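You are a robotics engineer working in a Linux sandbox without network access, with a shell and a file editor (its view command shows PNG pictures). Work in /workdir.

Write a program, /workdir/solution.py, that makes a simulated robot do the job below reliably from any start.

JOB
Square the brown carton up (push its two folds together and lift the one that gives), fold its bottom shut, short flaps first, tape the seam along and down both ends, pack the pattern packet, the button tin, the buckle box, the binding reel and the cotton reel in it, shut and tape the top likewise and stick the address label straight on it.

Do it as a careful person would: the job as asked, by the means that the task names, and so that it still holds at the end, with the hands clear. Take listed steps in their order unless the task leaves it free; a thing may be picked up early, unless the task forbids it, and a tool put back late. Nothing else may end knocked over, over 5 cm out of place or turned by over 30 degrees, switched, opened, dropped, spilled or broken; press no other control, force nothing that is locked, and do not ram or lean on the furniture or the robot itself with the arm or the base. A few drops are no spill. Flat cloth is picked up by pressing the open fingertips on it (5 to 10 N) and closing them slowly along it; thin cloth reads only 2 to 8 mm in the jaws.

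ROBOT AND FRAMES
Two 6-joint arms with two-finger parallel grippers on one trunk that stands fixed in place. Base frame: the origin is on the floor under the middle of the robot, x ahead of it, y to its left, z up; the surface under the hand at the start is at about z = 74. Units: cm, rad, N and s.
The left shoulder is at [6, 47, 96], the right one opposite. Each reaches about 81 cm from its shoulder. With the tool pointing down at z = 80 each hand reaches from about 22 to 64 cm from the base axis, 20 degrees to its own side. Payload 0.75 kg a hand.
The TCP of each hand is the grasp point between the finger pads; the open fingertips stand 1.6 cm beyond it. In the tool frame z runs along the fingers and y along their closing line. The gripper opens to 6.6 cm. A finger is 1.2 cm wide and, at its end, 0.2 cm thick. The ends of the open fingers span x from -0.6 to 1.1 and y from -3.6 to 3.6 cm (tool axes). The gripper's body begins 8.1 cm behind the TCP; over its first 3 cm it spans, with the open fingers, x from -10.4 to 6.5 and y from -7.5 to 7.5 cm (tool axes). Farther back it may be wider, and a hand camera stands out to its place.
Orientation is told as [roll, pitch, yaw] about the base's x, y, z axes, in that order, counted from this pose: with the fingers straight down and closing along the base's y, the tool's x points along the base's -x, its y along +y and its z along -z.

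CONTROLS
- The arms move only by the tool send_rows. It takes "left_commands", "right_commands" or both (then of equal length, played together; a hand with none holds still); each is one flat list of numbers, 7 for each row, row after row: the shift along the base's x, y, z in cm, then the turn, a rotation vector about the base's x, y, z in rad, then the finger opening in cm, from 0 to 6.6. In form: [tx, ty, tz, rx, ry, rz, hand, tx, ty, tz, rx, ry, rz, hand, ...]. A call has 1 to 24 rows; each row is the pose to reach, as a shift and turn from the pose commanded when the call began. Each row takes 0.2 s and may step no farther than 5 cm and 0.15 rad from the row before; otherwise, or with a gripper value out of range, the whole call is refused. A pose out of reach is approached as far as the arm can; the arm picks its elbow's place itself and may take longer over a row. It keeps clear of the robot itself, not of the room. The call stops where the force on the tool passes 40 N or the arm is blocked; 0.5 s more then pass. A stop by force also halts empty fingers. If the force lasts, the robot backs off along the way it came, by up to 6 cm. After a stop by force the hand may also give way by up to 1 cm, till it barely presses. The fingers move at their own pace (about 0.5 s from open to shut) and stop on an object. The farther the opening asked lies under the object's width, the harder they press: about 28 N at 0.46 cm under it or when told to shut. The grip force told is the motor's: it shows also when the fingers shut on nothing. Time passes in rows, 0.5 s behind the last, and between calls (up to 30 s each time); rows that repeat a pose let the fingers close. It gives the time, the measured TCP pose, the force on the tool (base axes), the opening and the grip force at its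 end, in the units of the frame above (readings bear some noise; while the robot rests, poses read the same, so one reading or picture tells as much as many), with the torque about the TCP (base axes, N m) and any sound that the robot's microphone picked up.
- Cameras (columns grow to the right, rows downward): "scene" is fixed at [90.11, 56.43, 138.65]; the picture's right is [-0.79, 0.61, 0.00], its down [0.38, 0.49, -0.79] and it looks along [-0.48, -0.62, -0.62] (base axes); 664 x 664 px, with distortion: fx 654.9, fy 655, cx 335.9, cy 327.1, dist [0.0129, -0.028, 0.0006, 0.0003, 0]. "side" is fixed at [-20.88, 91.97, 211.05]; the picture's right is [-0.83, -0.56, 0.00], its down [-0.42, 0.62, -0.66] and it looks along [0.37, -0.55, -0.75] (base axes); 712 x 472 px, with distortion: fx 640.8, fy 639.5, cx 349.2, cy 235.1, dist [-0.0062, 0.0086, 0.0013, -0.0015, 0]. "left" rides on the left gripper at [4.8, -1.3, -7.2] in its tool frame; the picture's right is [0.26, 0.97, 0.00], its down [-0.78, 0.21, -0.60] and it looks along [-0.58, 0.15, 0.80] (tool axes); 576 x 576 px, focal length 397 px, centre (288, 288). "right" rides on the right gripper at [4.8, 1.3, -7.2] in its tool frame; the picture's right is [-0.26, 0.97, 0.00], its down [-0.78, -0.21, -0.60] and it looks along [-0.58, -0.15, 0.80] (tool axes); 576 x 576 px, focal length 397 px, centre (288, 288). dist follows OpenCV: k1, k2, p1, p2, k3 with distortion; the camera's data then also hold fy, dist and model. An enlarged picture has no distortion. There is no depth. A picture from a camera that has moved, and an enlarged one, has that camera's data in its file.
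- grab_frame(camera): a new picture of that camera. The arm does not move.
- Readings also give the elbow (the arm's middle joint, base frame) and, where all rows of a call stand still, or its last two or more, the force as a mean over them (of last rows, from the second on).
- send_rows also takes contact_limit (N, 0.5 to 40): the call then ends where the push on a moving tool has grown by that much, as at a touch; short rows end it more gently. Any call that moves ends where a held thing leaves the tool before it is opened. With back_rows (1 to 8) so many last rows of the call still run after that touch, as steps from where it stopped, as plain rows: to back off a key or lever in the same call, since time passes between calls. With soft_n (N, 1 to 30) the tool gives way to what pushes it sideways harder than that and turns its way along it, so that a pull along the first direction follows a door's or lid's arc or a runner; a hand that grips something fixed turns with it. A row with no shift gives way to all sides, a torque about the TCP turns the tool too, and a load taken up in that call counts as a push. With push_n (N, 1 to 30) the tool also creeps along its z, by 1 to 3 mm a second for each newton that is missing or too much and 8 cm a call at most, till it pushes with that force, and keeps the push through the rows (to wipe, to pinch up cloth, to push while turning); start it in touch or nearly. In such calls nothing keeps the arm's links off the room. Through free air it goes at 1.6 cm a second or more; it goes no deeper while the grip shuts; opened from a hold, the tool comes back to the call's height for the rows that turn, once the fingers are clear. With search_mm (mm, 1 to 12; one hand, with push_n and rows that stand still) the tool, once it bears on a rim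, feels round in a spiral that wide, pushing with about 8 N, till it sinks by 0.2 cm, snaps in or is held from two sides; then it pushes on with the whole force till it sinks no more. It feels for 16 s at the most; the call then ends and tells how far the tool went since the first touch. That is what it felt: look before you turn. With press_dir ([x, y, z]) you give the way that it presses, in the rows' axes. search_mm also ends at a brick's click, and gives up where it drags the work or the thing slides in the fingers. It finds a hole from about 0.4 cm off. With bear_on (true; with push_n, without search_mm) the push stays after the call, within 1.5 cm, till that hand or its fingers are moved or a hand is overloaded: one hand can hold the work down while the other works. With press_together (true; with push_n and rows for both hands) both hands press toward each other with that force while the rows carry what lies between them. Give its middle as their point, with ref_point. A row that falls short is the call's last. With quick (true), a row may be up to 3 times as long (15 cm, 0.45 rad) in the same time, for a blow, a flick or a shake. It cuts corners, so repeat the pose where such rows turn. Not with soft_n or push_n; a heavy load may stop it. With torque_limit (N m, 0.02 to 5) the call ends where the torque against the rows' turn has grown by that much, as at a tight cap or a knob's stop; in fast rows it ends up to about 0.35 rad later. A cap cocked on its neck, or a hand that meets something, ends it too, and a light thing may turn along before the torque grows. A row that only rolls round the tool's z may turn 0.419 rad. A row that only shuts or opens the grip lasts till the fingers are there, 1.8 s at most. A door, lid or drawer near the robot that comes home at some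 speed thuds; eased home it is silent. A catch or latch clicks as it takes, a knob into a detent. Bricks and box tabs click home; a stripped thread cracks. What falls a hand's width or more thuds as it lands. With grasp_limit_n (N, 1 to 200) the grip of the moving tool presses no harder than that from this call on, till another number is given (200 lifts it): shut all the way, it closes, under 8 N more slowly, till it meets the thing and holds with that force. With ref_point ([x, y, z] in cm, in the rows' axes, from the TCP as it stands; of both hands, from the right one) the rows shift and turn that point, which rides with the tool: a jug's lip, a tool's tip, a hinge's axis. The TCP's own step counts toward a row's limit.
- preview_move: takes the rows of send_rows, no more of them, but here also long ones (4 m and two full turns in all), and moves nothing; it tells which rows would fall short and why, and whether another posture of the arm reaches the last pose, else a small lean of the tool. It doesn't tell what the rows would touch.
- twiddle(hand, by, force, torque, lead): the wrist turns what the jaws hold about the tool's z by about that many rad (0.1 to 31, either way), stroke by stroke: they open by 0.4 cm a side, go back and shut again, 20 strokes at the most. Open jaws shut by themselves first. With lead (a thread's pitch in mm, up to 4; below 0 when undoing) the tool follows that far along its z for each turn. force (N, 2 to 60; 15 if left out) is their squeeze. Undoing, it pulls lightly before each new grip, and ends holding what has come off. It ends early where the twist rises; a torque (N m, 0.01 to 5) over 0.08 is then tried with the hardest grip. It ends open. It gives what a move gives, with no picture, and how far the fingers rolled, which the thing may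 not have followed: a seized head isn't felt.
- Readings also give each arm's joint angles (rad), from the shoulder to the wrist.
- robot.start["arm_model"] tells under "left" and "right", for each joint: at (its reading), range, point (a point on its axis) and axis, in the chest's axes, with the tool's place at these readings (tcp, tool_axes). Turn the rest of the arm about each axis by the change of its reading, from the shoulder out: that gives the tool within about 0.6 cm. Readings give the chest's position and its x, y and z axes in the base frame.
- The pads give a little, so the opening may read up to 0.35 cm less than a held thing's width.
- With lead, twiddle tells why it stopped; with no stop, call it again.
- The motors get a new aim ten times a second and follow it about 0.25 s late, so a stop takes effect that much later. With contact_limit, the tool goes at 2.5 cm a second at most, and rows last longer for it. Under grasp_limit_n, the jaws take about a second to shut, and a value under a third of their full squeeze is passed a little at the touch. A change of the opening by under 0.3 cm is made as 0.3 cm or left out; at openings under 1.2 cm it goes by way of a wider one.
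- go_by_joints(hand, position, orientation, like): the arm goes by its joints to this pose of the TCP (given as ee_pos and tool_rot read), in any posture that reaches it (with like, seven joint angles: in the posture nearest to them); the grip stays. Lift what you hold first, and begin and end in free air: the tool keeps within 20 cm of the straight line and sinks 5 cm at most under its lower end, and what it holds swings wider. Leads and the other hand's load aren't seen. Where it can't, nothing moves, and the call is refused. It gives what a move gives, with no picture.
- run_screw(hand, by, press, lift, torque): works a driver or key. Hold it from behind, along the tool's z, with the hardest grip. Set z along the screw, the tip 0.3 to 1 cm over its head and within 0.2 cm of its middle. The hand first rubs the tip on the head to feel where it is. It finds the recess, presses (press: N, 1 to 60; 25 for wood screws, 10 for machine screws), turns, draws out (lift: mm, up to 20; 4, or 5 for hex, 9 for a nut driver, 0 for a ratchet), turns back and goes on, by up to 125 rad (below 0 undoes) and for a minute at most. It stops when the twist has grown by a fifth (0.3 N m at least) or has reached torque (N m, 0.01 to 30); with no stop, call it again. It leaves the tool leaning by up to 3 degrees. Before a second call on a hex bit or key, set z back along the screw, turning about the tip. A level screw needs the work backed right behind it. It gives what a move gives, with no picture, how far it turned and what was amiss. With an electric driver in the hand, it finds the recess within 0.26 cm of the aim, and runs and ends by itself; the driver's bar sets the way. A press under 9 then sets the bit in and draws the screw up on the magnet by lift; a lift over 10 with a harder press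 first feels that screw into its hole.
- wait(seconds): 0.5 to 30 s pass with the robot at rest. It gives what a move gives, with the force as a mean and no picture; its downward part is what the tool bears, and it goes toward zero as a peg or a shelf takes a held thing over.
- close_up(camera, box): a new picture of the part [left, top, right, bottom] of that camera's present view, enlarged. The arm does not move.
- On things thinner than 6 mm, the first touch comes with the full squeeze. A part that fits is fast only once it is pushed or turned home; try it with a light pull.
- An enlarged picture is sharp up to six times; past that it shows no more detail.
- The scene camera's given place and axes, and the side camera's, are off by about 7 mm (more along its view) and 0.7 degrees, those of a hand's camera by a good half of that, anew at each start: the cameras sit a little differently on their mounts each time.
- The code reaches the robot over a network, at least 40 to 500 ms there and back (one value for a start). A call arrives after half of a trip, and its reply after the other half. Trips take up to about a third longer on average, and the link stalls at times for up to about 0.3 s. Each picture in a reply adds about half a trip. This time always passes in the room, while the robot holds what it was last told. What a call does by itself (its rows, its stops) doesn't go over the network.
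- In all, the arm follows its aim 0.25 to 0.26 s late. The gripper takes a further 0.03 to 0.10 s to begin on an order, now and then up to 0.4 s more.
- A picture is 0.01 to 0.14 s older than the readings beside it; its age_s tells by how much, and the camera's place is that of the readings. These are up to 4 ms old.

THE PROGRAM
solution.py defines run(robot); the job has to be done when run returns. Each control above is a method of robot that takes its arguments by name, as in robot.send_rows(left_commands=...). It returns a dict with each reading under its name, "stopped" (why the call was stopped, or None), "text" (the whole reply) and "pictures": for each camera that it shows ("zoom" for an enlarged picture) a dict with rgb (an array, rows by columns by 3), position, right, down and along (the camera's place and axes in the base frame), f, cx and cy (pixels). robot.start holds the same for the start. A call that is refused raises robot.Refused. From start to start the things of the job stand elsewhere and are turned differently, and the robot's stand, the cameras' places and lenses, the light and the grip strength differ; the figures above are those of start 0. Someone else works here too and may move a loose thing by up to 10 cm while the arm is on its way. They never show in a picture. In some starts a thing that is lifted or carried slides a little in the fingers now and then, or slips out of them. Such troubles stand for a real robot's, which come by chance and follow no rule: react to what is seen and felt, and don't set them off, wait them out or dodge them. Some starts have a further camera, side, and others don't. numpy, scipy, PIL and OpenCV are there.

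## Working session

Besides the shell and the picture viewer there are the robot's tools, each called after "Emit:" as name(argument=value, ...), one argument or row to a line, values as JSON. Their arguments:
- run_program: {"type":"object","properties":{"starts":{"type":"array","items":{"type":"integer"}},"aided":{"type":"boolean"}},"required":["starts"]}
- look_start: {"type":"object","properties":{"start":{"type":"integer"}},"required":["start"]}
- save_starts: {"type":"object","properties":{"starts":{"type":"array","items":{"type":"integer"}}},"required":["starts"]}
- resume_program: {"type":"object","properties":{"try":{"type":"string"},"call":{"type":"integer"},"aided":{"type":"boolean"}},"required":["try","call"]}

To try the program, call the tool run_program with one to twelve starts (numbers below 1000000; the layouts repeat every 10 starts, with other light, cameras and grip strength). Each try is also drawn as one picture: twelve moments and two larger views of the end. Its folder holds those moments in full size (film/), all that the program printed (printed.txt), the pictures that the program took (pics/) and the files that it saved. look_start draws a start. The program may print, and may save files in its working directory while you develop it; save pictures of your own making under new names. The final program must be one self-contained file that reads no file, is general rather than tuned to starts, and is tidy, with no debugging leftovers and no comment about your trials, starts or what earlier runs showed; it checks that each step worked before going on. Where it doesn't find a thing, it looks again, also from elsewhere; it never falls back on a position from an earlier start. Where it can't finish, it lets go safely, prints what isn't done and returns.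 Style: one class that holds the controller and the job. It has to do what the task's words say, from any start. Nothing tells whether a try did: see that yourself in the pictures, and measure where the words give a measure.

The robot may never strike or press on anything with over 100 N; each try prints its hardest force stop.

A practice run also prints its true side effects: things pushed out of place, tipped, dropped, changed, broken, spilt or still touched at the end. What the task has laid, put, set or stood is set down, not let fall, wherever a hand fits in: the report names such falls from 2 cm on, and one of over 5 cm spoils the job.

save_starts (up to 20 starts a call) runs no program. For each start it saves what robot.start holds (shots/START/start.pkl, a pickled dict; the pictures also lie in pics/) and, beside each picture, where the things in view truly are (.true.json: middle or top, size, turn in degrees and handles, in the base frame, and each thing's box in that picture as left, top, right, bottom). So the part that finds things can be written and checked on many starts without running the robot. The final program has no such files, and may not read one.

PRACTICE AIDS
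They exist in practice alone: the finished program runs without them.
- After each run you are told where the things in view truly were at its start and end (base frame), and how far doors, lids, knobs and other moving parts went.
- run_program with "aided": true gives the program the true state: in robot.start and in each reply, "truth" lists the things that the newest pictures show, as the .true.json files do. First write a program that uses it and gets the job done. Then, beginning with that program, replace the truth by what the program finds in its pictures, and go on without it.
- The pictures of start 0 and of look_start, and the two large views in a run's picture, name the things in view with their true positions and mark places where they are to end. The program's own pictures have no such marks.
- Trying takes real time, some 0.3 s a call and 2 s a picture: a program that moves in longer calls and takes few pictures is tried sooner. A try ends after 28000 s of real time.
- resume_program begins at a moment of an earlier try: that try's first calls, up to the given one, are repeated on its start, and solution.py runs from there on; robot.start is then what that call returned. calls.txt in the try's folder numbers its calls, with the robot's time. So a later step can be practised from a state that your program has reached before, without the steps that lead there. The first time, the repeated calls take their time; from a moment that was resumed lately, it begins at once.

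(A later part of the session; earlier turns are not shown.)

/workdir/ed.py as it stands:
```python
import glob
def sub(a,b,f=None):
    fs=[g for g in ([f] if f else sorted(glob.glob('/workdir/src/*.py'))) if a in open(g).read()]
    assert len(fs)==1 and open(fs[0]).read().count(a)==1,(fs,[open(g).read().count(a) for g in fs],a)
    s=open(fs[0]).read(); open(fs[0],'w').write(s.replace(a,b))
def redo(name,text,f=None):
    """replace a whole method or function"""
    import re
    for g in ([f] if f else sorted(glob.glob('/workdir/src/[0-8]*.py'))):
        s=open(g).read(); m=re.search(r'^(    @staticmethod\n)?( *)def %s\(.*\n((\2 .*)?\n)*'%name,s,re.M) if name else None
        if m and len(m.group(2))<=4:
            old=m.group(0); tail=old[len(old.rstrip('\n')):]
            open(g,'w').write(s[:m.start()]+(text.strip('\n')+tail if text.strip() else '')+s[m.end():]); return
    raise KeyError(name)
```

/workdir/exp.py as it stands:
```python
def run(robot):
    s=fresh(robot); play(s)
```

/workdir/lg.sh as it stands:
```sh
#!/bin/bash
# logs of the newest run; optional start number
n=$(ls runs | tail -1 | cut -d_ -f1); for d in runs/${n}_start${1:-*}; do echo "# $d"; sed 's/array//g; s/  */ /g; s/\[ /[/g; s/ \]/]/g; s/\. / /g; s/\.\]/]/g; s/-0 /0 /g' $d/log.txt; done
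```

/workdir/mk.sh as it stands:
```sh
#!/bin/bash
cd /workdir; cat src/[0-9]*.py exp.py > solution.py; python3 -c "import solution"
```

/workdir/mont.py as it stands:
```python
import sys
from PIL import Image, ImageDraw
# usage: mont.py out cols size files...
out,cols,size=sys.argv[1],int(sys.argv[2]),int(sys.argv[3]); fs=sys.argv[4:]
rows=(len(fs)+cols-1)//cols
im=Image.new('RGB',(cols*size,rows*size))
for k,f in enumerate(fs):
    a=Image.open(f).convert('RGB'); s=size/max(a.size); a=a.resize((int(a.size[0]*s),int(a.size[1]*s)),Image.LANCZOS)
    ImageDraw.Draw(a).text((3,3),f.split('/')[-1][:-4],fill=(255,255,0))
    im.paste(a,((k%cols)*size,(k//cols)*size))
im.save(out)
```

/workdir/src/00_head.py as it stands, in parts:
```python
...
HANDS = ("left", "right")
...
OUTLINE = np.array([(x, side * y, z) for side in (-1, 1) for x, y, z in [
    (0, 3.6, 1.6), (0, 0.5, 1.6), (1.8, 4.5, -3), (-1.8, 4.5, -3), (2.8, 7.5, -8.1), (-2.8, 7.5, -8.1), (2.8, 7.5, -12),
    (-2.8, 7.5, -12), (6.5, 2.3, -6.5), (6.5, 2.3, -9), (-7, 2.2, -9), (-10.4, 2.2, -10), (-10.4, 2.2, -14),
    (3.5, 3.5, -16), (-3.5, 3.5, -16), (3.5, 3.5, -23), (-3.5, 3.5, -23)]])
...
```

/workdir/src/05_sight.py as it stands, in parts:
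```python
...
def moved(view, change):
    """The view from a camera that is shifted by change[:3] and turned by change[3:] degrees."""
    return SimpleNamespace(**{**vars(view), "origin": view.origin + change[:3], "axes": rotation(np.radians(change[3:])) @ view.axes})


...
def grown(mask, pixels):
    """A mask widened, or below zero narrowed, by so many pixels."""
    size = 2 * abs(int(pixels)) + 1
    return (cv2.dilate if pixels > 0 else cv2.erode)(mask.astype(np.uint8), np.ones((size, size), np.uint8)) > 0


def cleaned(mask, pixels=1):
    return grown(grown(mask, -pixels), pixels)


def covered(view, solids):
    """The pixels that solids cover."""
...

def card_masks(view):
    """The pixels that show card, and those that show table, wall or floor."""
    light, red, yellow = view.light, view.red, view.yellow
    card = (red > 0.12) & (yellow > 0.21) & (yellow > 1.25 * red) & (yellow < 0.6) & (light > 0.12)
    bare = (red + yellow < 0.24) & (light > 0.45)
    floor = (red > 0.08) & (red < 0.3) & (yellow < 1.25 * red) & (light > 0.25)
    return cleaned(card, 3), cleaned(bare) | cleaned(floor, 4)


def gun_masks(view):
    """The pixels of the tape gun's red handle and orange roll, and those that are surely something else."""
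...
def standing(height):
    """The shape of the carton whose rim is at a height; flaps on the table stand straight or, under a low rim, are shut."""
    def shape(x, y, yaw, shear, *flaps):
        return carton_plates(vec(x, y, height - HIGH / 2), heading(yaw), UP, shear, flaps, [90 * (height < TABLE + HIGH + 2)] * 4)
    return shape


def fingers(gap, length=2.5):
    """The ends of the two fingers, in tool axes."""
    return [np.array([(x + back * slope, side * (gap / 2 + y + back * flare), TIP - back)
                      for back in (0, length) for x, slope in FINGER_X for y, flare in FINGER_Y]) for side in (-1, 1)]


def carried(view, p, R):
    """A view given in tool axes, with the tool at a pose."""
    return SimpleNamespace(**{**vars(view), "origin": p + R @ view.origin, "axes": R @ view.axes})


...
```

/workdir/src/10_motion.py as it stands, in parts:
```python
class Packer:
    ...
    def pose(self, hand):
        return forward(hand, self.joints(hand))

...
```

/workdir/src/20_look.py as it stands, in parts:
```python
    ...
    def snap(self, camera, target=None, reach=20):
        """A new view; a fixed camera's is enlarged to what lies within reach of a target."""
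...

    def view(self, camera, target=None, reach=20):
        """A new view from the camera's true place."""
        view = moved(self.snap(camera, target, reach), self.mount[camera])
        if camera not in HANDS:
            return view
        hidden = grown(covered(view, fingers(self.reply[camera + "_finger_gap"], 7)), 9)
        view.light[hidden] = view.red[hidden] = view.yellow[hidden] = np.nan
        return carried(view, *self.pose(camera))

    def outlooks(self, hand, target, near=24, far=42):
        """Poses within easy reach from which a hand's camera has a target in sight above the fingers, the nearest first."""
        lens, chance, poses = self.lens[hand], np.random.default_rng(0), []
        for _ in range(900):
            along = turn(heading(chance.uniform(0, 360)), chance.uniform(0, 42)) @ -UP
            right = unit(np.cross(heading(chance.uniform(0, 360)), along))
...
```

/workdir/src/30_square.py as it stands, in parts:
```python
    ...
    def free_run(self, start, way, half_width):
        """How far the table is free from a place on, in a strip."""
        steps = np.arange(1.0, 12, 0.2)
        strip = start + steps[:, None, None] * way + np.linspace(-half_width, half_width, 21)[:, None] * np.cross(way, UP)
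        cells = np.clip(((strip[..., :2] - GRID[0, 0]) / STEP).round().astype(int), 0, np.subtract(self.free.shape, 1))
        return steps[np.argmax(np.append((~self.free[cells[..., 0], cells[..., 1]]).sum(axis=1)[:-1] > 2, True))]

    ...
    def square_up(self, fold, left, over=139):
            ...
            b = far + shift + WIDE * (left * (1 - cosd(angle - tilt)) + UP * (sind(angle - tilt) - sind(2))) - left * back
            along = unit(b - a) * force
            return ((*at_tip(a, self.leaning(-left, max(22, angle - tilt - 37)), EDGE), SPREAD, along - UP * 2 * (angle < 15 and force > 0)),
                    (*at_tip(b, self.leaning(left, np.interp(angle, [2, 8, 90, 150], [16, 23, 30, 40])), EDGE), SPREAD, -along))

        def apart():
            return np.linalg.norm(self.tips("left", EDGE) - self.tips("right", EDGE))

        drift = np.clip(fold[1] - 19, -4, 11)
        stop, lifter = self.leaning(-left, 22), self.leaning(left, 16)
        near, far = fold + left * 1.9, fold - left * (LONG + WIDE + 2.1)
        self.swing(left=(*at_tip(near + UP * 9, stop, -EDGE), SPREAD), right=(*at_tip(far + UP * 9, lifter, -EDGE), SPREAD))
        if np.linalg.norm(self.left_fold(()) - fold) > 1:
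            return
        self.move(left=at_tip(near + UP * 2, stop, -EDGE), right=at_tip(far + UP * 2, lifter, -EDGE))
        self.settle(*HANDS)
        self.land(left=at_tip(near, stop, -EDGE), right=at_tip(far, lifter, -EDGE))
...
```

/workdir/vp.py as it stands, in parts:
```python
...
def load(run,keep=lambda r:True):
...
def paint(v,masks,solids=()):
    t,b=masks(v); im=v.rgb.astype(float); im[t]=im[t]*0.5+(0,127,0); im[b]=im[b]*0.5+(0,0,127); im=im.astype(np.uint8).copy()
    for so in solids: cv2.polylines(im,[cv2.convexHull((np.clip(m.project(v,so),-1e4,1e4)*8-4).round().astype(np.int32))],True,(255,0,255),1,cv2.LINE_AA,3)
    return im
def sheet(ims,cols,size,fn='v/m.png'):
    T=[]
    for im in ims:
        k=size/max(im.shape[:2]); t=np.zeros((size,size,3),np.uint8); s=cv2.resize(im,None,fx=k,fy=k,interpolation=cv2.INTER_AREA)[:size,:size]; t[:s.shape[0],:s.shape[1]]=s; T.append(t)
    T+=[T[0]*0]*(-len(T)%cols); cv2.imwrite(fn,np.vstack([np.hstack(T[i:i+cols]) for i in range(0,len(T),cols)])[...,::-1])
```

Emit:
run_program(
  starts=[100,101,102],
  aided=true,
)

```text
start 100: the program ran to its end; ended at 228 s after 148 calls; force stops 0; side effects: kit carton back bottom is still touched; kit carton front bottom is still touched; picture: runs/063_start100/film.png
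truly, at the start (base frame, cm): brown carton middle [40.7, -2.8, 74.2], turned -97.0 degrees; pattern packet middle [46.2, 17.1, 75.9], turned -180.0 degrees; brown carton inside top [36.2, -2.3, 81.8], turned -97.0 degrees; button tin middle [51.3, 26.0, 76.1], turned 176.0 degrees; buckle box middle [42.3, 26.6, 76.0], turned 168.0 degrees; binding reel middle [51.9, 34.6, 76.0], turned 176.0 degrees; cotton reel middle [42.9, 35.2, 77.4], turned 176.0 degrees; address label middle [48.9, -53.2, 82.4], turned -94.0 degrees; brown carton back bottom flap middle [30.1, -16.7, 75.1], turned to 0.0 degrees (shut 90.0, open 0.0); brown carton front bottom flap middle [31.8, -1.8, 74.2], turned to 0.0 degrees (shut 90.0, open 0.0); brown carton left bottom flap middle [32.6, 1.6, 74.8], turned to 0.0 degrees (shut 90.0, open 0.0); goods board middle [46.9, 27.9, 74.4], turned 176.0 degrees; brown carton back wall middle [39.0, -17.7, 75.1], turned to 178.0 degrees (shut 90.0, open 0.0); brown carton left wall middle [41.1, 0.6, 74.8], turned to 2.0 degrees (shut 90.0, open 0.0); brown carton back top flap middle [47.8, -18.7, 75.1], turned to 0.0 degrees (shut 90.0, open 0.0); brown carton left top flap middle [49.5, -0.3, 74.8], turned to 0.0 degrees (shut 90.0, open 0.0)
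truly, at the end (base frame, cm): brown carton middle [34.5, -12.6, 86.6], turned -28.0 degrees; pattern packet middle [46.3, 20.3, 75.9], turned 171.0 degrees; brown carton inside top [38.1, -5.9, 91.1], turned -28.0 degrees; button tin middle [51.3, 26.0, 76.1], turned 176.0 degrees; buckle box middle [42.3, 26.7, 76.0], turned 168.0 degrees; binding reel middle [51.9, 34.6, 76.0], turned 176.0 degrees; cotton reel middle [42.9, 35.2, 77.4], turned 176.0 degrees; address label middle [48.9, -53.2, 82.4], turned -94.0 degrees; brown carton left bottom flap middle [31.8, -2.7, 91.3], turned to 90.0 degrees (shut 90.0, open 0.0); brown carton front bottom flap middle [36.3, -9.3, 91.7], turned to 90.3 degrees (shut 90.0, open 0.0); brown carton left wall middle [28.6, -0.7, 86.6], turned to 87.4 degrees (shut 90.0, open 0.0); brown carton back bottom flap middle [40.5, -2.8, 91.7], turned to 90.3 degrees (shut 90.0, open 0.0); brown carton right bottom flap middle [45.0, -9.4, 91.3], turned to 90.0 degrees (shut 90.0, open 0.0); brown carton back wall middle [42.3, 0.6, 86.6], turned to 92.6 degrees (shut 90.0, open 0.0); brown carton left top flap middle [28.6, -0.7, 78.1], turned to -0.1 degrees (shut 90.0, open 0.0); brown carton right wall middle [48.2, -11.4, 86.6], turned to 87.4 degrees (shut 90.0, open 0.0)
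truly, parts that move: brown carton back bottom flap turns from 90 (shut) to 0 (open) degrees: 0 at the start, -7.3 to 90.3 on the way, 90.3 at the end; brown carton front bottom flap turns from 90 (shut) to 0 (open) degrees: 0 at the start, -4.5 to 90.3 on the way, 90.3 at the end; brown carton left bottom flap turns from 90 (shut) to 0 (open) degrees: 0 at the start, 0 to 125.1 on the way, 90 at the end; brown carton back wall turns from 90 (shut) to 0 (open) degrees: 178 at the start, 45 to 178 on the way, 92.6 at the end; brown carton left wall turns from 90 (shut) to 0 (open) degrees: 2 at the start, 2 to 135 on the way, 87.4 at the end; brown carton back top flap turns from 90 (shut) to 0 (open) degrees: 0 at the start, 0 to 2.3 on the way, 0.7 at the end; brown carton left top flap turns from 90 (shut) to 0 (open) degrees: 0 at the start, -0.1 to 1.4 on the way, -0.1 at the end; brown carton front top flap turns from 90 (shut) to 0 (open) degrees: 0 at the start, -1.7 to 1.8 on the way, -1.7 at the end

start 101: the program ran to its end; ended at 281 s after 142 calls; force stops 0; side effects: kit carton back bottom is still touched; kit carton front bottom is still touched; picture: runs/063_start101/film.png
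truly, at the start (base frame, cm): brown carton middle [44.7, -0.1, 74.2], turned -100.0 degrees; pattern packet middle [43.7, 30.0, 75.9], turned 135.0 degrees; brown carton inside top [40.3, 0.7, 81.8], turned -100.0 degrees; button tin middle [53.6, 32.7, 76.1], turned 131.0 degrees; buckle box middle [47.7, 39.5, 76.0], turned 123.0 degrees; binding reel middle [60.1, 38.3, 76.0], turned 131.0 degrees; cotton reel middle [54.2, 45.1, 77.4], turned 131.0 degrees; address label middle [51.3, -50.7, 82.4], turned -91.0 degrees; brown carton back bottom flap middle [33.3, -13.3, 75.1], turned to 0.0 degrees (shut 90.0, open 0.0); brown carton back wall middle [42.1, -14.9, 75.1], turned to 178.0 degrees (shut 90.0, open 0.0); brown carton front bottom flap middle [35.9, 1.4, 74.2], turned to 0.0 degrees (shut 90.0, open 0.0); brown carton left bottom flap middle [36.9, 4.8, 74.8], turned to 0.0 degrees (shut 90.0, open 0.0); goods board middle [51.9, 37.1, 74.4], turned 131.0 degrees; brown carton left wall middle [45.3, 3.4, 74.8], turned to 2.0 degrees (shut 90.0, open 0.0); brown carton back top flap middle [50.8, -16.4, 75.1], turned to 0.0 degrees (shut 90.0, open 0.0); brown carton front top flap middle [53.4, -1.6, 74.2], turned to 0.0 degrees (shut 90.0, open 0.0)
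truly, at the end (base frame, cm): brown carton middle [33.5, -13.5, 86.6], turned -32.0 degrees; pattern packet middle [43.7, 30.0, 75.9], turned 135.0 degrees; brown carton inside top [37.6, -7.0, 91.1], turned -32.0 degrees; button tin middle [53.6, 32.7, 76.1], turned 131.0 degrees; buckle box middle [47.7, 39.5, 76.0], turned 123.0 degrees; binding reel middle [60.1, 38.3, 76.0], turned 131.0 degrees; cotton reel middle [54.2, 45.1, 77.4], turned 131.0 degrees; address label middle [51.3, -50.7, 82.4], turned -91.0 degrees; brown carton left bottom flap middle [31.5, -3.4, 91.3], turned to 90.0 degrees (shut 90.0, open 0.0); brown carton front bottom flap middle [35.5, -10.3, 91.6], turned to 90.3 degrees (shut 90.0, open 0.0); brown carton left wall middle [28.4, -1.2, 86.6], turned to 87.5 degrees (shut 90.0, open 0.0); brown carton back bottom flap middle [40.2, -4.1, 91.7], turned to 90.3 degrees (shut 90.0, open 0.0); brown carton right bottom flap middle [44.2, -11.0, 91.3], turned to 90.0 degrees (shut 90.0, open 0.0); brown carton back wall middle [42.2, -0.8, 86.6], turned to 92.5 degrees (shut 90.0, open 0.0); brown carton left top flap middle [28.4, -1.2, 78.1], turned to 0.0 degrees (shut 90.0, open 0.0); brown carton right wall middle [47.4, -13.1, 86.6], turned to 87.5 degrees (shut 90.0, open 0.0)
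truly, parts that move: brown carton back bottom flap turns from 90 (shut) to 0 (open) degrees: 0 at the start, -6.2 to 90.3 on the way, 90.3 at the end; brown carton back wall turns from 90 (shut) to 0 (open) degrees: 178 at the start, 45 to 178 on the way, 92.5 at the end; brown carton front bottom flap turns from 90 (shut) to 0 (open) degrees: 0 at the start, -3.9 to 90.3 on the way, 90.3 at the end; brown carton left bottom flap turns from 90 (shut) to 0 (open) degrees: 0 at the start, 0 to 126.6 on the way, 90 at the end; brown carton left wall turns from 90 (shut) to 0 (open) degrees: 2 at the start, 2 to 135 on the way, 87.5 at the end; brown carton back top flap turns from 90 (shut) to 0 (open) degrees: 0 at the start, 0 to 1.8 on the way, 0.8 at the end; brown carton front top flap turns from 90 (shut) to 0 (open) degrees: 0 at the start, 0 to 2.1 on the way, 1 at the end; brown carton left top flap turns from 90 (shut) to 0 (open) degrees: 0 at the start, 0 to 0 on the way, 0 at the end

start 102: the program ran to its end; ended at 263 s after 150 calls; force stops 0; side effects: kit carton back bottom is still touched; kit carton front bottom is still touched; picture: runs/063_start102/film.png
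truly, at the start (base frame, cm): brown carton middle [33.8, 10.2, 74.2], turned -79.0 degrees; pattern packet middle [55.6, 39.4, 75.9], turned -146.0 degrees; brown carton inside top [29.5, 9.4, 81.8], turned -79.0 degrees; button tin middle [54.9, 49.6, 76.1], turned -150.0 degrees; buckle box middle [47.1, 45.0, 76.0], turned -158.0 degrees; binding reel middle [50.5, 57.0, 76.0], turned -150.0 degrees; cotton reel middle [42.7, 52.4, 77.4], turned -150.0 degrees; address label middle [42.4, -40.0, 82.4], turned -95.0 degrees; brown carton back wall middle [36.7, -4.5, 75.1], turned to 178.0 degrees (shut 90.0, open 0.0); brown carton back bottom flap middle [28.0, -6.2, 75.1], turned to 0.0 degrees (shut 90.0, open 0.0); brown carton back top flap middle [45.4, -2.7, 75.1], turned to 0.0 degrees (shut 90.0, open 0.0); brown carton left wall middle [33.1, 13.7, 74.8], turned to 2.0 degrees (shut 90.0, open 0.0); brown carton front bottom flap middle [25.1, 8.5, 74.2], turned to 0.0 degrees (shut 90.0, open 0.0); brown carton front top flap middle [42.5, 12.0, 74.2], turned to 0.0 degrees (shut 90.0, open 0.0); brown carton left bottom flap middle [24.8, 12.0, 74.8], turned to 0.0 degrees (shut 90.0, open 0.0); brown carton left top flap middle [41.5, 15.3, 74.8], turned to 0.0 degrees (shut 90.0, open 0.0)
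truly, at the end (base frame, cm): brown carton middle [33.8, -13.6, 86.6], turned -30.0 degrees; pattern packet middle [55.6, 39.4, 75.9], turned -146.0 degrees; brown carton inside top [37.6, -7.0, 91.1], turned -30.0 degrees; button tin middle [54.9, 49.6, 76.1], turned -150.0 degrees; buckle box middle [47.1, 45.0, 76.0], turned -158.0 degrees; binding reel middle [50.5, 57.0, 76.0], turned -150.0 degrees; cotton reel middle [42.7, 52.4, 77.4], turned -150.0 degrees; address label middle [42.4, -40.0, 82.4], turned -95.0 degrees; brown carton left bottom flap middle [31.4, -3.6, 91.3], turned to 90.0 degrees (shut 90.0, open 0.0); brown carton left wall middle [28.2, -1.5, 86.6], turned to 87.4 degrees (shut 90.0, open 0.0); brown carton front bottom flap middle [35.7, -10.3, 91.6], turned to 90.3 degrees (shut 90.0, open 0.0); brown carton back bottom flap middle [40.1, -3.9, 91.6], turned to 90.3 degrees (shut 90.0, open 0.0); brown carton right bottom flap middle [44.3, -10.7, 91.3], turned to 90.0 degrees (shut 90.0, open 0.0); brown carton back wall middle [42.0, -0.6, 86.6], turned to 92.6 degrees (shut 90.0, open 0.0); brown carton right wall middle [47.6, -12.7, 86.6], turned to 87.4 degrees (shut 90.0, open 0.0); brown carton left top flap middle [28.2, -1.5, 78.1], turned to 0.0 degrees (shut 90.0, open 0.0)
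truly, parts that move: brown carton back wall turns from 90 (shut) to 0 (open) degrees: 178 at the start, 45 to 178 on the way, 92.6 at the end; brown carton back bottom flap turns from 90 (shut) to 0 (open) degrees: 0 at the start, -6.5 to 90.3 on the way, 90.3 at the end; brown carton back top flap turns from 90 (shut) to 0 (open) degrees: 0 at the start, 0 to 0.6 on the way, 0 at the end; brown carton left wall turns from 90 (shut) to 0 (open) degrees: 2 at the start, 2 to 135 on the way, 87.4 at the end; brown carton front bottom flap turns from 90 (shut) to 0 (open) degrees: 0 at the start, -2.6 to 90.4 on the way, 90.3 at the end; brown carton front top flap turns from 90 (shut) to 0 (open) degrees: 0 at the start, -0.2 to 1.5 on the way, 1 at the end; brown carton left bottom flap turns from 90 (shut) to 0 (open) degrees: 0 at the start, 0 to 127.3 on the way, 90 at the end; brown carton left top flap turns from 90 (shut) to 0 (open) degrees: 0 at the start, 0 to 0 on the way, 0 at the end
```

```bash
cd /workdir && ./lg.sh | cut -c1-200
```

```text
# runs/063_start100
== #0 find the carton t0 real0
#39 calibrated [40.7 -3.1 82.9] 0.005 [1.3 0.2 -0.6 -1.8 -1.2 -2.2] [0.7 -0.1 0.1 -3.2 1 3.3] [0.1 0.1]
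== #39 square the carton up t72 real141
#43 fit [40.7 -3.1 82.9] v2 0.00 L119 
#43 gaps [3.8 2.8] by 0.5 gun [46.5 -40.5 5]
#46 fit [40.6 -3.1 83] v2 0.00 L110 err[-0.3 0 -0.2 -1.3 0] th=2 C[40 -10.5 74.8] y84
#53 lifted 0.40 0.52 37.05 37.01
#58 lifted 0.45 0.76 37.03 36.14
#61 over le[0.6 1.3 -0.3]F[-10 19 4] re[0.7 -0.6 0.6]F[-9 -17 12] th=135 C[41.1 -4.3 90.8] y82
#65 free le[0 -0.1 -0.1]F[7 -3 -5] re[-0.1 0.1 -0.2]F[6 3 -1] th=67 C[41.4 -0.4 81.7] y83
#68 fit [41.6 1.8 82.2 68.3] v2 0.05 L65 
#72 pinched le[0.1 -0.1 -0.1]F[0 -2 -6] re[0 -0.1 0.1]F[0 0 -2] th=66 B[b-7] C[40.1 -0.3 83.5] y82 TILT80
#74 up le[0.2 0.2 -0.1]F[-13 11 -4] re[0 -0.1 0.1]F[0 1 -1] th=75 B[b-2] C[39.6 2.5 87.4] y101
#79 fit [39.5 2.1 99.5 105.3 9.8 1.8 -3.7 -3] v2 0.06 L62 err[-0.1 -0.3 -0.6 -1.3 -0.4] th=74 C[39.6 2.4 87.3] y101
== #79 fold the bottom shut t137 real288
#84 fit [40.2 2.6 98.2 104.1 6.3 4.4 -4.5 -7.1] v2 0.06 L54 err[0.5 0.2 -0.2 -1.3 -1.6] th=74 C[39.6 2.4 86.8] y99
#89 30 le[0.2 0.2 -0.2]F[-1 2 3] re[0.2 -0.5 -0.2]F[-6 -12 -2] th=91 B[r35] C[39.7 4.7 87.2] y100
#91 90 le[0.8 0.5 -0.2]F[1 1 2] re[-0.6 0.3 -0.9]F[6 8 2] th=87 B[f-2 r105] T[b2] C[40.3 4.9 87.2] y102
#93 over le[0.8 0.5 -0.2]F[0 0 3] re[-0.1 0.4 0.5]F[3 10 11] th=87 B[f-2 r130] C[40.3 4.5 87.1] y101
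#95 let le[0.6 0.4 -0.2]F[-1 1 2] re[-0.1 0.1 -0.2]F[0 1 -4] th=87 B[r68] T[f2] C[40.2 4.4 87.2] y101
#100 fit [40.1 4 100.1 92.5 11.4 -0.8 -6.5 63.5] v2 0.04 L64 err[0 -0.4 -0.5 -0.6 -0.7] th=87 B[r68] T[f2] C[40.2 4.4 87.2] y101
#105 fit [40.8 4.6 99.8 92 6.4 1.9 -9.8 49.2] v2 0.05 L47 err[0.5 0.1 -0.5 -0.8 -1.2] th=87 B[f-3 r68] C[40.3 4.4 87.2] y101 TILT3
#109 30 le[0.1 0.4 -0.1]F[-7 9 1] re[0.1 -0.1 -0]F[1 0 4] th=87 B[f-3 l26 r68] C[40.5 4.4 87.2] y101
#111 90 le[-0.4 -0.4 -0.1]F[2 -4 4] re[0.8 -0.5 -0]F[0 -3 2] th=90 B[f-4 l100 r68] T[b2] C[41.3 4 87] y98
#113 over le[0.2 -1 1.5]F[3 -9 22] re[0.9 -0.5 -0]F[1 0 1] th=93 B[f-4 l125 r68] C[41.2 4.4 87.2] y98
#115 let le[0 0 -0.1]F[-1 0 -4] re[0.3 -0.3 -0.2]F[-1 -1 3] th=87 B[f-2 l67 r68] C[40.7 4.2 87.3] y99 TILT4
#118 fit [41.4 4.3 98.7 91.4 7.9 67.7 -10.5 49.8] v2 0.02 L44 err[0.7 0.1 -0.7 -0.5 -1.8] th=87 B[f-2 l67 r68] C[40.7 4.2 87.3] y99 TILT4
#123 fit [38.4 -5.3 147.8 92.8 -1.8 67.7 -8 49.9] v2 0.01 L66 err[-0.2 -0.4 0 -0.9 -0.4] th=87 B[l67 r68] C[38.6 -4.9 86.6] y149
#128 49 le[0.3 0.7 -0.4]F[-2 10 4] re[-0.1 -0.2 -0.1]F[6 4 11] th=87 B[b47 l90 r101] C[38.4 -5.2 86.8] y149
#131 fit [38.3 -5.7 147.8 92.5 49.7 86.2 -1.5 85] v2 0.04 L42 err[-0.1 -0.3 -0.1 -0.1 0.1] th=88 B[b48 l90 r89] C[38.4 -5.4 86.7] y148
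#134 near 0.8 le[0 0.4 -0.6]F[2 13 1] re[0.5 -0.6 0]F[-9 -14 0] th=87 B[f20 b49 l90 r89] C[38.7 -5.4 86.7] y151
#136 near 1.4 le[-0.1 0.3 -0.6]F[1 5 1] re[0.4 -0.5 -0.4]F[-7 -11 3] th=87 B[f57 b49 l90 r89] C[38.7 -5.4 86.7] y151
#138 near 1.9 le[0 0.4 -0.6]F[-1 2 3] re[0.5 -0.3 0.3]F[5 -2 23] th=87 B[f90 b49 l90 r90] C[38.8 -5.3 86.6] y151
#140 off le[0.1 0.1 -0.2]F[2 -8 -1] re[0.6 0 0.3]F[7 0 22] th=87 B[f90 b26 l90 r90] T[f-2] C[39 -5.1 86.6] y152
#143 far90 le[0 0.2 0.2]F[-2 3 25] re[0.5 -0.1 0.2]F[5 -2 28] th=87 B[f90 b90 l90 r90] C[38.9 -5.2 86.6] y152
#146 held le[-0.5 -0.6 -0]F[-7 8 25] re[0.2 0 -0.2]F[7 4 -1] th=87 B[f90 b90 l90 r90] C[38.4 -6 86.6] y151
#148 fit [38.4 -6.4 151.1 91.9 91.4 90 98 90] v2 0.13 L43 err[-0.1 -0.4 0 -0.4 -0.7] th=87 B[f90 b90 l90 r90] C[38.4 -6 86.6] y151
TROUBLE fold the bottom shut Trouble('the carton is not as it should be') ['fold_bottom:1037', 'sight:738', 'locate:733']
# runs/063_start101
== #0 find the carton t0 real0
#39 calibrated [44.1 0.2 80.8] 0.026 [0.4 0.1 0 -1.7 1.6 2.6] [1 -0.1 0.1 -1 -0.4 0.4] [0.5 0.8]
== #39 square the carton up t83 real156
#43 fit [44.1 0.2 80.7] v2 0.00 L106 
#43 gaps [7.8 3.8] by 0.2 gun [48.5 -37 10]
#46 fit [44.1 0.2 80.8] v2 0.01 L95 err[-0.5 0.4 -0.2 0.3 0] th=2 C[43.5 -7.6 74.8] y80
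#52 lifted 0.44 0.65 36.81 35.82
#55 over le[0.8 1.3 -0.1]F[-9 18 4] re[0.7 -0.5 0.7]F[-6 -13 8] th=135 C[45.1 -2.5 90.9] y79
#59 free le[-0.1 0 -0.1]F[8 -3 -5] re[0.1 0.1 -0.2]F[6 5 -1] th=70 C[45.6 2.3 81.4] y81
#62 fit [45.3 4.9 80.8 71.3] v2 0.00 L114 
#66 pinched le[0.1 0.3 -0.2]F[0 0 -5] re[0 0 0.3]F[1 1 -2] th=70 B[b-6] C[44.2 2.6 83.5] y80 TILT78
#68 up le[0 0.3 -0.3]F[-13 11 -5] re[0 -0.1 0.4]F[1 0 -1] th=76 B[b-2] C[40 1.8 87.2] y99
#73 fit [40.2 1.9 100 104.6 0.5 -2.1 -2.6 0.9] v2 0.01 L87 err[-0.3 0.2 0 0.7 0.5] th=76 C[40.5 1.8 86.6] y99
== #73 fold the bottom shut t157 real300
#78 fit [40.3 2 100.2 104.3 -0.3 -2.6 0.2 0.3] v2 0.00 L53 err[-0.4 0.2 0 1 0.3] th=76 B[f-2] C[40.7 1.8 86.6] y99
#82 30 le[0.1 -0.1 -0]F[-2 2 3] re[0.2 -0.2 -0.2]F[-7 -11 0] th=90 B[f-2 r30] C[40.6 3.7 86.6] y99
#84 90 le[0.9 0.4 -0]F[2 0 4] re[-0.7 0.5 -0.5]F[6 8 4] th=87 B[f-4 b-2 r97] T[b2] C[41.7 4.2 86.6] y102
#86 over le[0.8 0.3 0]F[2 -1 4] re[-0.2 0.7 0.5]F[2 10 12] th=87 B[f-3 b-2 r128] C[41.5 3.9 86.5] y101
#88 let le[0.6 0.2 0]F[0 1 4] re[0.1 -0.1 -0]F[-1 -1 -5] th=87 B[f-3 b-2 r72] C[41.4 3.8 86.7] y101
#93 fit [41 4.1 101.3 93.4 -1 -3.2 -2.4 67.6] v2 0.00 L74 err[-0.6 0.3 0 0.7 0.3] th=87 B[b-2 r72] C[41.6 3.8 86.6] y101
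#98 fit [40.9 4.2 101.6 94.2 -0.1 -2.7 -3.7 67.6] v2 0.00 L46 err[-0.6 0.4 0 0.3 1.1] th=87 B[r72] C[41.5 3.7 86.7] y101
#103 30 le[0.2 0.2 0.1]F[-6 10 1] re[0.1 0 -0.1]F[2 1 6] th=87 B[f-2 l25 r72] C[41.5 3.6 86.5] y100
#105 90 le[-0.4 -0.5 0.1]F[4 -4 5] re[0.9 -0.3 -0.1]F[1 -1 2] th=92 B[f-3 l88 r70] C[42.4 3.4 86.6] y97
#107 over le[0 -0.8 1]F[2 -9 14] re[0.8 -0.3 -0.1]F[1 0 3] th=93 B[f-3 l126 r70] C[42.3 3.6 86.6] y98
#109 let le[0 0.1 0]F[0 0 -4] re[0.8 -0.3 -0.2]F[1 -1 5] th=87 B[f-2 l69 r70] C[42.3 3 86.8] y98
#112 fit [42 3.2 99.5 93.7 0.7 65.3 -5.1 67.6] v2 0.00 L65 err[-0.3 0.2 0 1.2 0.6] th=87 B[f-2 l69 r70] C[42.3 3 86.7] y98
#117 fit [37.5 -5.5 147.6 93.5 -0.9 70.4 -0.8 65.4] v2 0.03 L52 err[-0.7 0.2 0 0.7 0.4] th=87 B[l69 r70] C[38.2 -5.7 86.6] y147
#122 49 le[0.3 0.6 -0.3]F[-2 10 3] re[0 -0.2 -0.2]F[1 0 7] th=87 B[f2 b47 l88 r101] C[38.2 -6.2 86.7] y147
#125 fit [37.4 -6.3 148.5 95.1 47.7 85 0.5 85] v2 0.05 L46 err[-0.6 0.1 -0.4 2.1 2.5] th=87 B[b47 l88 r89] C[38 -6.4 87] y146
#128 near 0.6 le[0.1 0.3 -0.5]F[2 12 2] re[0.4 -0.3 -0]F[-9 -12 0] th=87 B[f20 b48 l88 r89] C[38.3 -6.3 86.7] y149
#130 near 0.8 le[0 0.2 -0.6]F[2 6 0] re[0.4 -0.3 -0.5]F[-9 -10 2] th=87 B[f56 b48 l89 r89] C[38.2 -6.4 86.7] y149
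#132 near 1.1 le[0.1 0.3 -0.7]F[2 4 -1] re[0.5 -0.1 0.2]F[5 0 21] th=87 B[f90 b48 l90 r90] T[f2] C[38.3 -6.4 86.6] y149
#134 off le[0.2 0 0.2]F[2 -8 -1] re[0.5 0 0.2]F[3 0 22] th=87 B[f90 b26 l90 r90] T[f2] C[38.2 -6.4 86.6] y149
#137 far90 le[-0.1 -0.1 0.1]F[-4 4 22] re[0.6 0 0.2]F[3 -2 27] th=87 B[f90 b90 l90 r90] C[38.2 -6.4 86.6] y148
#140 held le[-0.6 -0.9 -0.1]F[-3 6 20] re[-0.1 -0.1 -0.2]F[7 4 -1] th=88 B[f90 b90 l90 r90] C[37.9 -7.1 86.6] y148
#142 fit [37.3 -6.6 148.2 91.9 91.8 90 90 90] v2 0.01 L46 err[-0.6 0.5 0 0.2 -0.6] th=88 B[f90 b90 l90 r90] C[37.9 -7.1 86.6] y148
== #142 end t278 real615
# runs/063_start102
== #0 find the carton t0 real0
#40 calibrated [33.7 10.5 101.4] 0.007 [-0.5 -0.5 0.6 0.5 0.3 1.3] [0.4 -0.9 0.7 1.1 -1.7 5.5] [0.1 0.1]
== #40 square the carton up t81 real151
#44 fit [33.7 10.5 101.3] v2 0.00 L111 
#44 gaps [4.6 0.6] by 2.0 gun [40.5 -26 5]
#50 fit [33.8 12.6 100] v2 0.00 L72 err[-0.2 0.1 0.2 0.4 0] th=2 C[35.3 5.1 74.4] y100
#50 gaps [2.6 2.5] by 0.0 gun [40.5 -26 5]
#53 fit [33.8 12.6 100] v2 0.00 L99 err[0 0.5 -0.2 0.5 0] th=2 C[35.1 4.8 74.8] y100
#60 lifted 0.46 0.80 36.77 35.66
#63 over le[0.4 0.8 -0]F[-8 18 6] re[0.5 -0.7 0.2]F[-6 -18 7] th=135 C[36.6 0.8 91.1] y99
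#67 free le[0 -0.1 -0.2]F[5 -4 -5] re[0 -0.1 -0.2]F[7 4 -2] th=70 C[35.4 6 81.5] y99
#70 fit [35 8.9 99.5 70.4] v2 0.00 L82 err[0 0.3 -0.1 0.8 0.5] th=70 C[35.4 6 81.5] y99
#74 pinched le[0 0.1 -0.2]F[0 2 -5] re[-0.4 0 -0]F[3 0 1] th=70 B[b-6] C[34.6 6 83.2] y100 TILT79
#76 up le[0 0.2 -0.2]F[-12 11 -6] re[-0.4 0 -0]F[4 0 1] th=75 B[b-2] C[39.5 1.7 87.1] y100
#81 fit [39.7 2.2 99.4 104.4 -0.3 2.3 -0.7 0.6] v2 0.00 L139 err[-0.2 0.4 0 -0.7 -0.5] th=75 C[39.9 1.8 86.6] y100
== #81 fold the bottom shut t156 real306
#86 fit [39.6 2.2 99.4 104.6 0.7 2.9 -2.5 0.1] v2 0.00 L103 err[0 0.4 0 0 -0.3] th=75 C[39.6 1.8 86.7] y99
#91 30 le[0 0.2 -0.1]F[-2 3 3] re[0.1 0 -0.1]F[-8 -12 0] th=93 B[r30] C[39.6 4.2 86.6] y99
#93 90 le[0.8 0.6 -0.1]F[1 2 3] re[-0.7 0.6 -0.7]F[5 8 4] th=87 B[f-2 r99] C[40.5 4.3 86.6] y102
#95 over le[0.7 0.5 -0.1]F[1 1 2] re[-0.1 0.7 0.8]F[0 8 13] th=87 B[f-2 r127] C[40.5 4.1 86.6] y101
#97 let le[0.5 0.4 0]F[1 2 2] re[0.2 -0.1 -0]F[0 -1 -4] th=87 B[r70] T[f2] C[40.2 3.8 86.7] y100
#102 fit [40.3 4.3 100.8 92.6 -0.1 0.7 -2.1 67.2] v2 0.01 L95 err[0 0.4 0 0.3 -0.5] th=87 B[r70] C[40.3 3.8 86.6] y100
#107 fit [40.4 4.3 100.7 92.1 -0.8 -0.2 -2 67.2] v2 0.00 L60 err[0 0.4 -0.1 0.2 -1] th=87 B[r70] C[40.4 3.9 86.7] y100
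#111 30 le[-0.1 0.1 -0.1]F[-5 7 1] re[0.2 0 -0.2]F[-2 -3 3] th=87 B[l29 r70] C[40.7 3.8 86.6] y100
#113 90 le[-0.6 -0.6 -0.2]F[3 -5 4] re[1.1 -0.4 -0.2]F[1 -3 0] th=92 B[f-3 l93 r68] C[41.6 3.7 86.6] y97
#115 over le[-0.2 -0.8 0.8]F[3 -8 14] re[1.1 -0.4 -0.2]F[0 -1 1] th=93 B[f-3 l127 r68] C[41.5 3.9 86.6] y98
#117 let le[-0.2 0 -0.2]F[0 0 -5] re[0.8 -0.3 -0.2]F[1 -2 2] th=87 B[f-2 l74 r68] C[41.5 3.4 86.7] y100
#120 fit [41.2 3.7 99.5 91.8 -0.9 69.2 -3.1 67.2] v2 0.01 L66 err[-0.2 0.3 -0.2 -0.2 -1.3] th=87 B[f-2 l74 r68] C[41.4 3.4 86.8] y100
#125 fit [38.1 -5.5 147.5 93.7 0 67.9 -1.3 67.2] v2 0.00 L64 err[0 0.4 0 0.5 0.5] th=87 B[l69 r68] C[38.2 -5.9 86.6] y147
#130 49 le[-0.2 0.3 -0.3]F[-3 9 6] re[0.3 -0.2 -0.1]F[2 1 7] th=87 B[f3 b45 l96 r105] C[37.9 -6.4 86.9] y148
#133 fit [38 -6 147.8 93.2 46.8 94 -3.8 85.8] v2 0.06 L46 err[0 0.5 -0.3 0.3 0.7] th=88 B[b45 l94 r89] C[37.9 -6.5 87] y148
#136 near 0.2 le[-0.2 0.2 -0.5]F[2 12 1] re[0.3 -0.2 -0]F[-11 -13 -1] th=87 B[f23 b47 l94 r89] C[38.5 -6.2 86.8] y151
#138 near 0.4 le[-0.2 0.2 -0.6]F[2 4 1] re[0.2 -0.2 -0.4]F[-9 -9 1] th=87 B[f57 b48 l93 r89] C[38.3 -6.4 86.6] y150
#140 near 0.4 le[-0.1 0.3 -0.8]F[-1 1 2] re[0.3 0.1 0.2]F[2 -1 20] th=87 B[f90 b49 l92 r90] C[38.4 -6.3 86.6] y150
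#142 off le[0.1 -0.1 0]F[2 -8 -1] re[0.3 0.1 0.3]F[0 -3 18] th=87 B[f90 b26 l90 r90] C[38.4 -6.2 86.6] y150
#145 far90 le[-0.1 0.1 0.2]F[-4 4 26] re[0.4 0.1 0.3]F[3 -2 28] th=87 B[f90 b90 l90 r90] C[38.4 -6.3 86.6] y150
#148 held le[-0.8 -0.7 -0.1]F[-4 6 22] re[0.2 0 -0.2]F[9 5 0] th=87 B[f90 b90 l90 r90] C[37.9 -7.1 86.6] y150
#150 fit [37.6 -6.8 150 93.1 90 90 90 90] v2 0.00 L44 err[-0.3 0.4 0 0.2 0.5] th=87 B[f90 b90 l90 r90] C[37.9 -7.1 86.6] y150
== #150 end t262 real583
```

```bash
cd /workdir && python3 - <<'EOF'
from vp import *
ims=[]
for run,n in (('063_start100',148),('063_start100',84),('063_start102',133)):
    r=load(run,lambda r:r['n']==n)[0]; so=m.standing(91.7)(*r['x']); ims+=[paint(v,m.card_masks,so) for v in r['views'][:3]]
sheet(ims,3,440)
EOF
```

```text
(no output)
```

View /workdir/v/m.png

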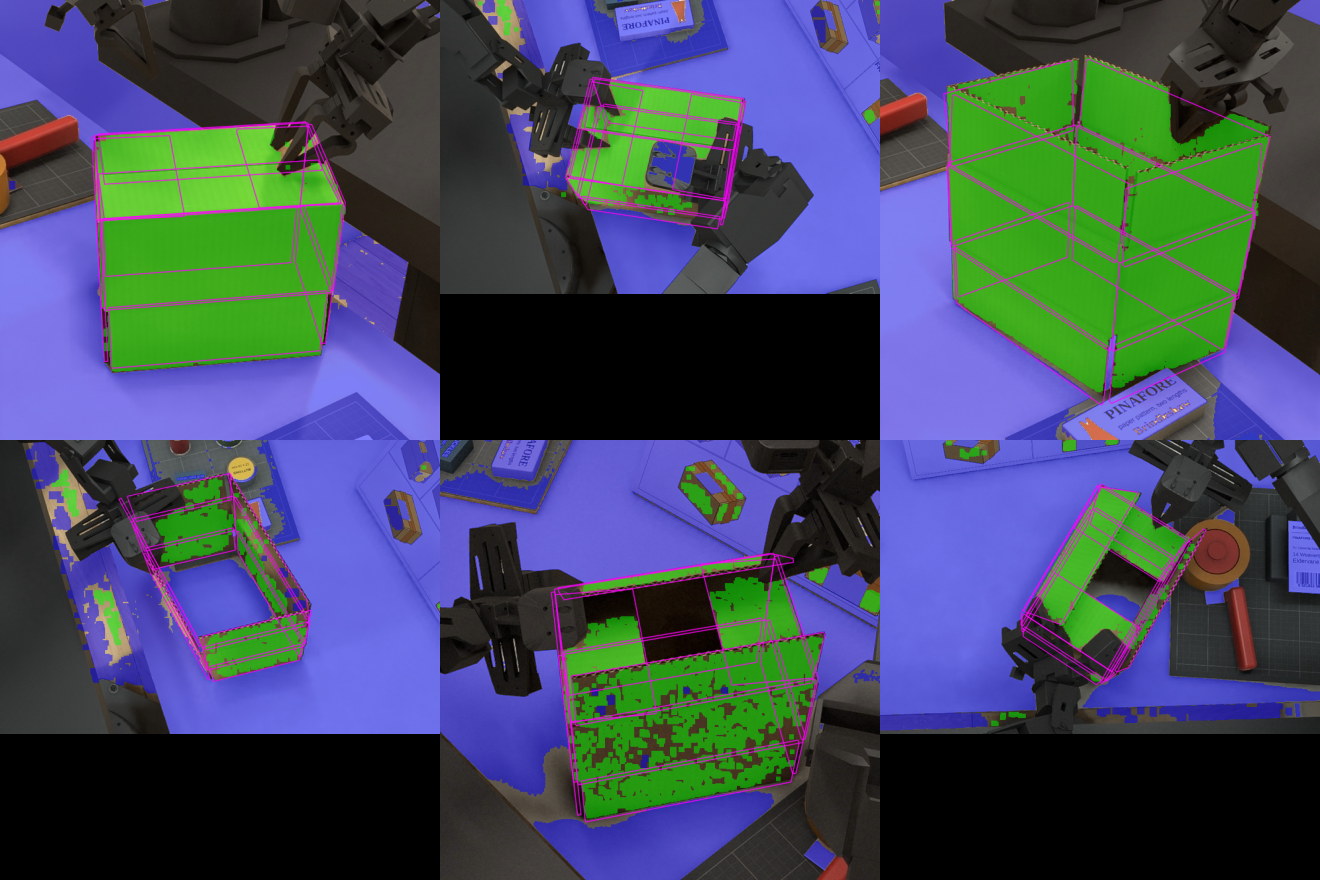

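```bash
cd /workdir && python3 - <<'EOF'
from vp import *
np.set_printoptions(precision=2)
def st(v,box,k): 
    x0,y0,x1,y1=[int(b*k) for b in box]; print(*[np.percentile(a[y0:y1,x0:x1],[10,50,90]) for a in(v.light,v.red,v.yellow,v.yellow-1.25*v.red)])
r=load('063_start102',lambda r:r['n']==133)[0]; v=r['views'][0]; k=v.light.shape[1]/440
print('shade'); st(v,(170,270,330,330),k)
r=load('063_start100',lambda r:r['n']==84)[0]; v=r['views'][1]; k=v.light.shape[1]/440
st(v,(225,205,290,228),k); st(v,(255,100,270,150),k); print('floor');st(v,(75,180,100,230),k)
v=r['views'][0]; r=load('063_start100',lambda r:r['n']==148)[0]; v=r['views'][0]; k=v.light.shape[1]/440; st(v,(345,270,390,330),k)
r=load('063_start101',lambda r:r['n']==43)[0]; v=r['views'][0]; print(v.light.shape); st(v,(560,520,640,560),1); v=r['views'][1]; st(v,(300,420,500,450),1)
EOF
```

```text
shade
[0.26 0.28 0.29] [0.22 0.24 0.26] [0.3  0.34 0.38] [-0.01  0.05  0.09]
[0.35 0.36 0.39] [0.21 0.24 0.25] [0.3  0.32 0.34] [0.   0.02 0.06]
[0.22 0.35 0.5 ] [0.22 0.24 0.28] [0.27 0.31 0.4 ] [-0.01  0.02  0.06]
floor
[0.27 0.3  0.79] [-0.01  0.17  0.21] [-0.05  0.19  0.23] [-0.07 -0.04 -0.01]
[0.56 0.59 0.62] [0.08 0.15 0.17] [0.08 0.16 0.18] [-0.04 -0.03 -0.01]
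(664, 664)
[0.24 0.25 0.26] [-0.06 -0.02 -0.01] [-0.1  -0.09 -0.03] [-0.08 -0.06  0.02]
[0.22 0.28 0.33] [-0.05  0.17  0.25] [-0.06  0.19  0.31] [-0.05 -0.03  0.03]
```

```bash
cd /workdir && python3 - <<'EOF'
from ed import *
redo('card_masks','''
def card_masks(view):
    """The pixels that show card, and those that show table, wall or floor."""
    light, red, yellow = view.light, view.red, view.yellow
    wooden = cv2.GaussianBlur(np.nan_to_num(1.22 * red - yellow), (0, 0), 3)
    card = (red > 0.12) & (yellow > 0.21) & (yellow < 0.6) & (light > 0.12) & (wooden < 0)
    bare = (red + yellow < 0.24) & (light > 0.45)
    floor = (red > 0.08) & (red < 0.3) & (light > 0.25) & (wooden > 0.012)
    return cleaned(card, 2), cleaned(bare) | cleaned(floor, 4)
''')
redo('view','''
    def view(self, camera, target=None, reach=20):
        """A new view from the camera's true place; what the hands hide is NaN."""
        view, solids = moved(self.snap(camera, target, reach), self.mount[camera]), []
        if camera in HANDS:
            view = carried(view, *self.pose(camera))
        for hand in HANDS:
            p, R = self.pose(hand)
            body = [part.reshape(-1, 3) for part in np.split(OUTLINE.reshape(2, -1, 3), [4, 8, 13], axis=1)[1:] if hand != camera]
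            solids += [p + part @ R.T for part in body + fingers(self.reply[hand + "_finger_gap"], 7)]
        hidden = grown(covered(view, solids), 9 if camera in HANDS else 4)
        view.light[hidden] = view.red[hidden] = view.yellow[hidden] = np.nan
        return view
''')
sub("drift = np.clip(fold[1] - 19, -4, 11)","drift = np.clip(fold[1] - 19, np.clip(4 - self.free_run(fold, left, 12), -4, 0), 11)")
EOF
./mk.sh; ls runs | sed -n '/05[3-8]/p' | tr '\n' ' '; for d in runs/05[3-6]*; do ls $d/pics/*left.png | wc -l; done; f=$(ls runs/054_*/pics/*left.png runs/055_*/pics/*left.png 2>/dev/null| awk 'NR%4==2' | head -12); python3 mont.py v/m.png 4 330 $f
```

```text
053_start15 054_start15 055_start15 056_start15 057_start15 058_start15 30
0
0
1ls: cannot access 'runs/054_start15/pics/*left.png': No such file or directory
ls: cannot access 'runs/055_start15/pics/*left.png': No such file or directory
Traceback (most recent call last):
AttributeError: '_idat' object has no attribute 'fileno'

During handling of the above exception, another exception occurred:

Traceback (most recent call last):
  File "/workdir/mont.py", line 11, in <module>
    im.save(out)
    ~~~~~~~^^^^^
ValueError: cannot write empty image
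```

View /workdir/v/m.png

```bash
cd /workdir && f=$(ls runs/053_*/pics/*left.png | awk 'NR%6==2 || NR%6==3' | head -10); python3 mont.py v/m.png 4 300 $f runs/063_start100/pics/000_left.png runs/063_start102/pics/000_left.png
```

```text
(no output)
```

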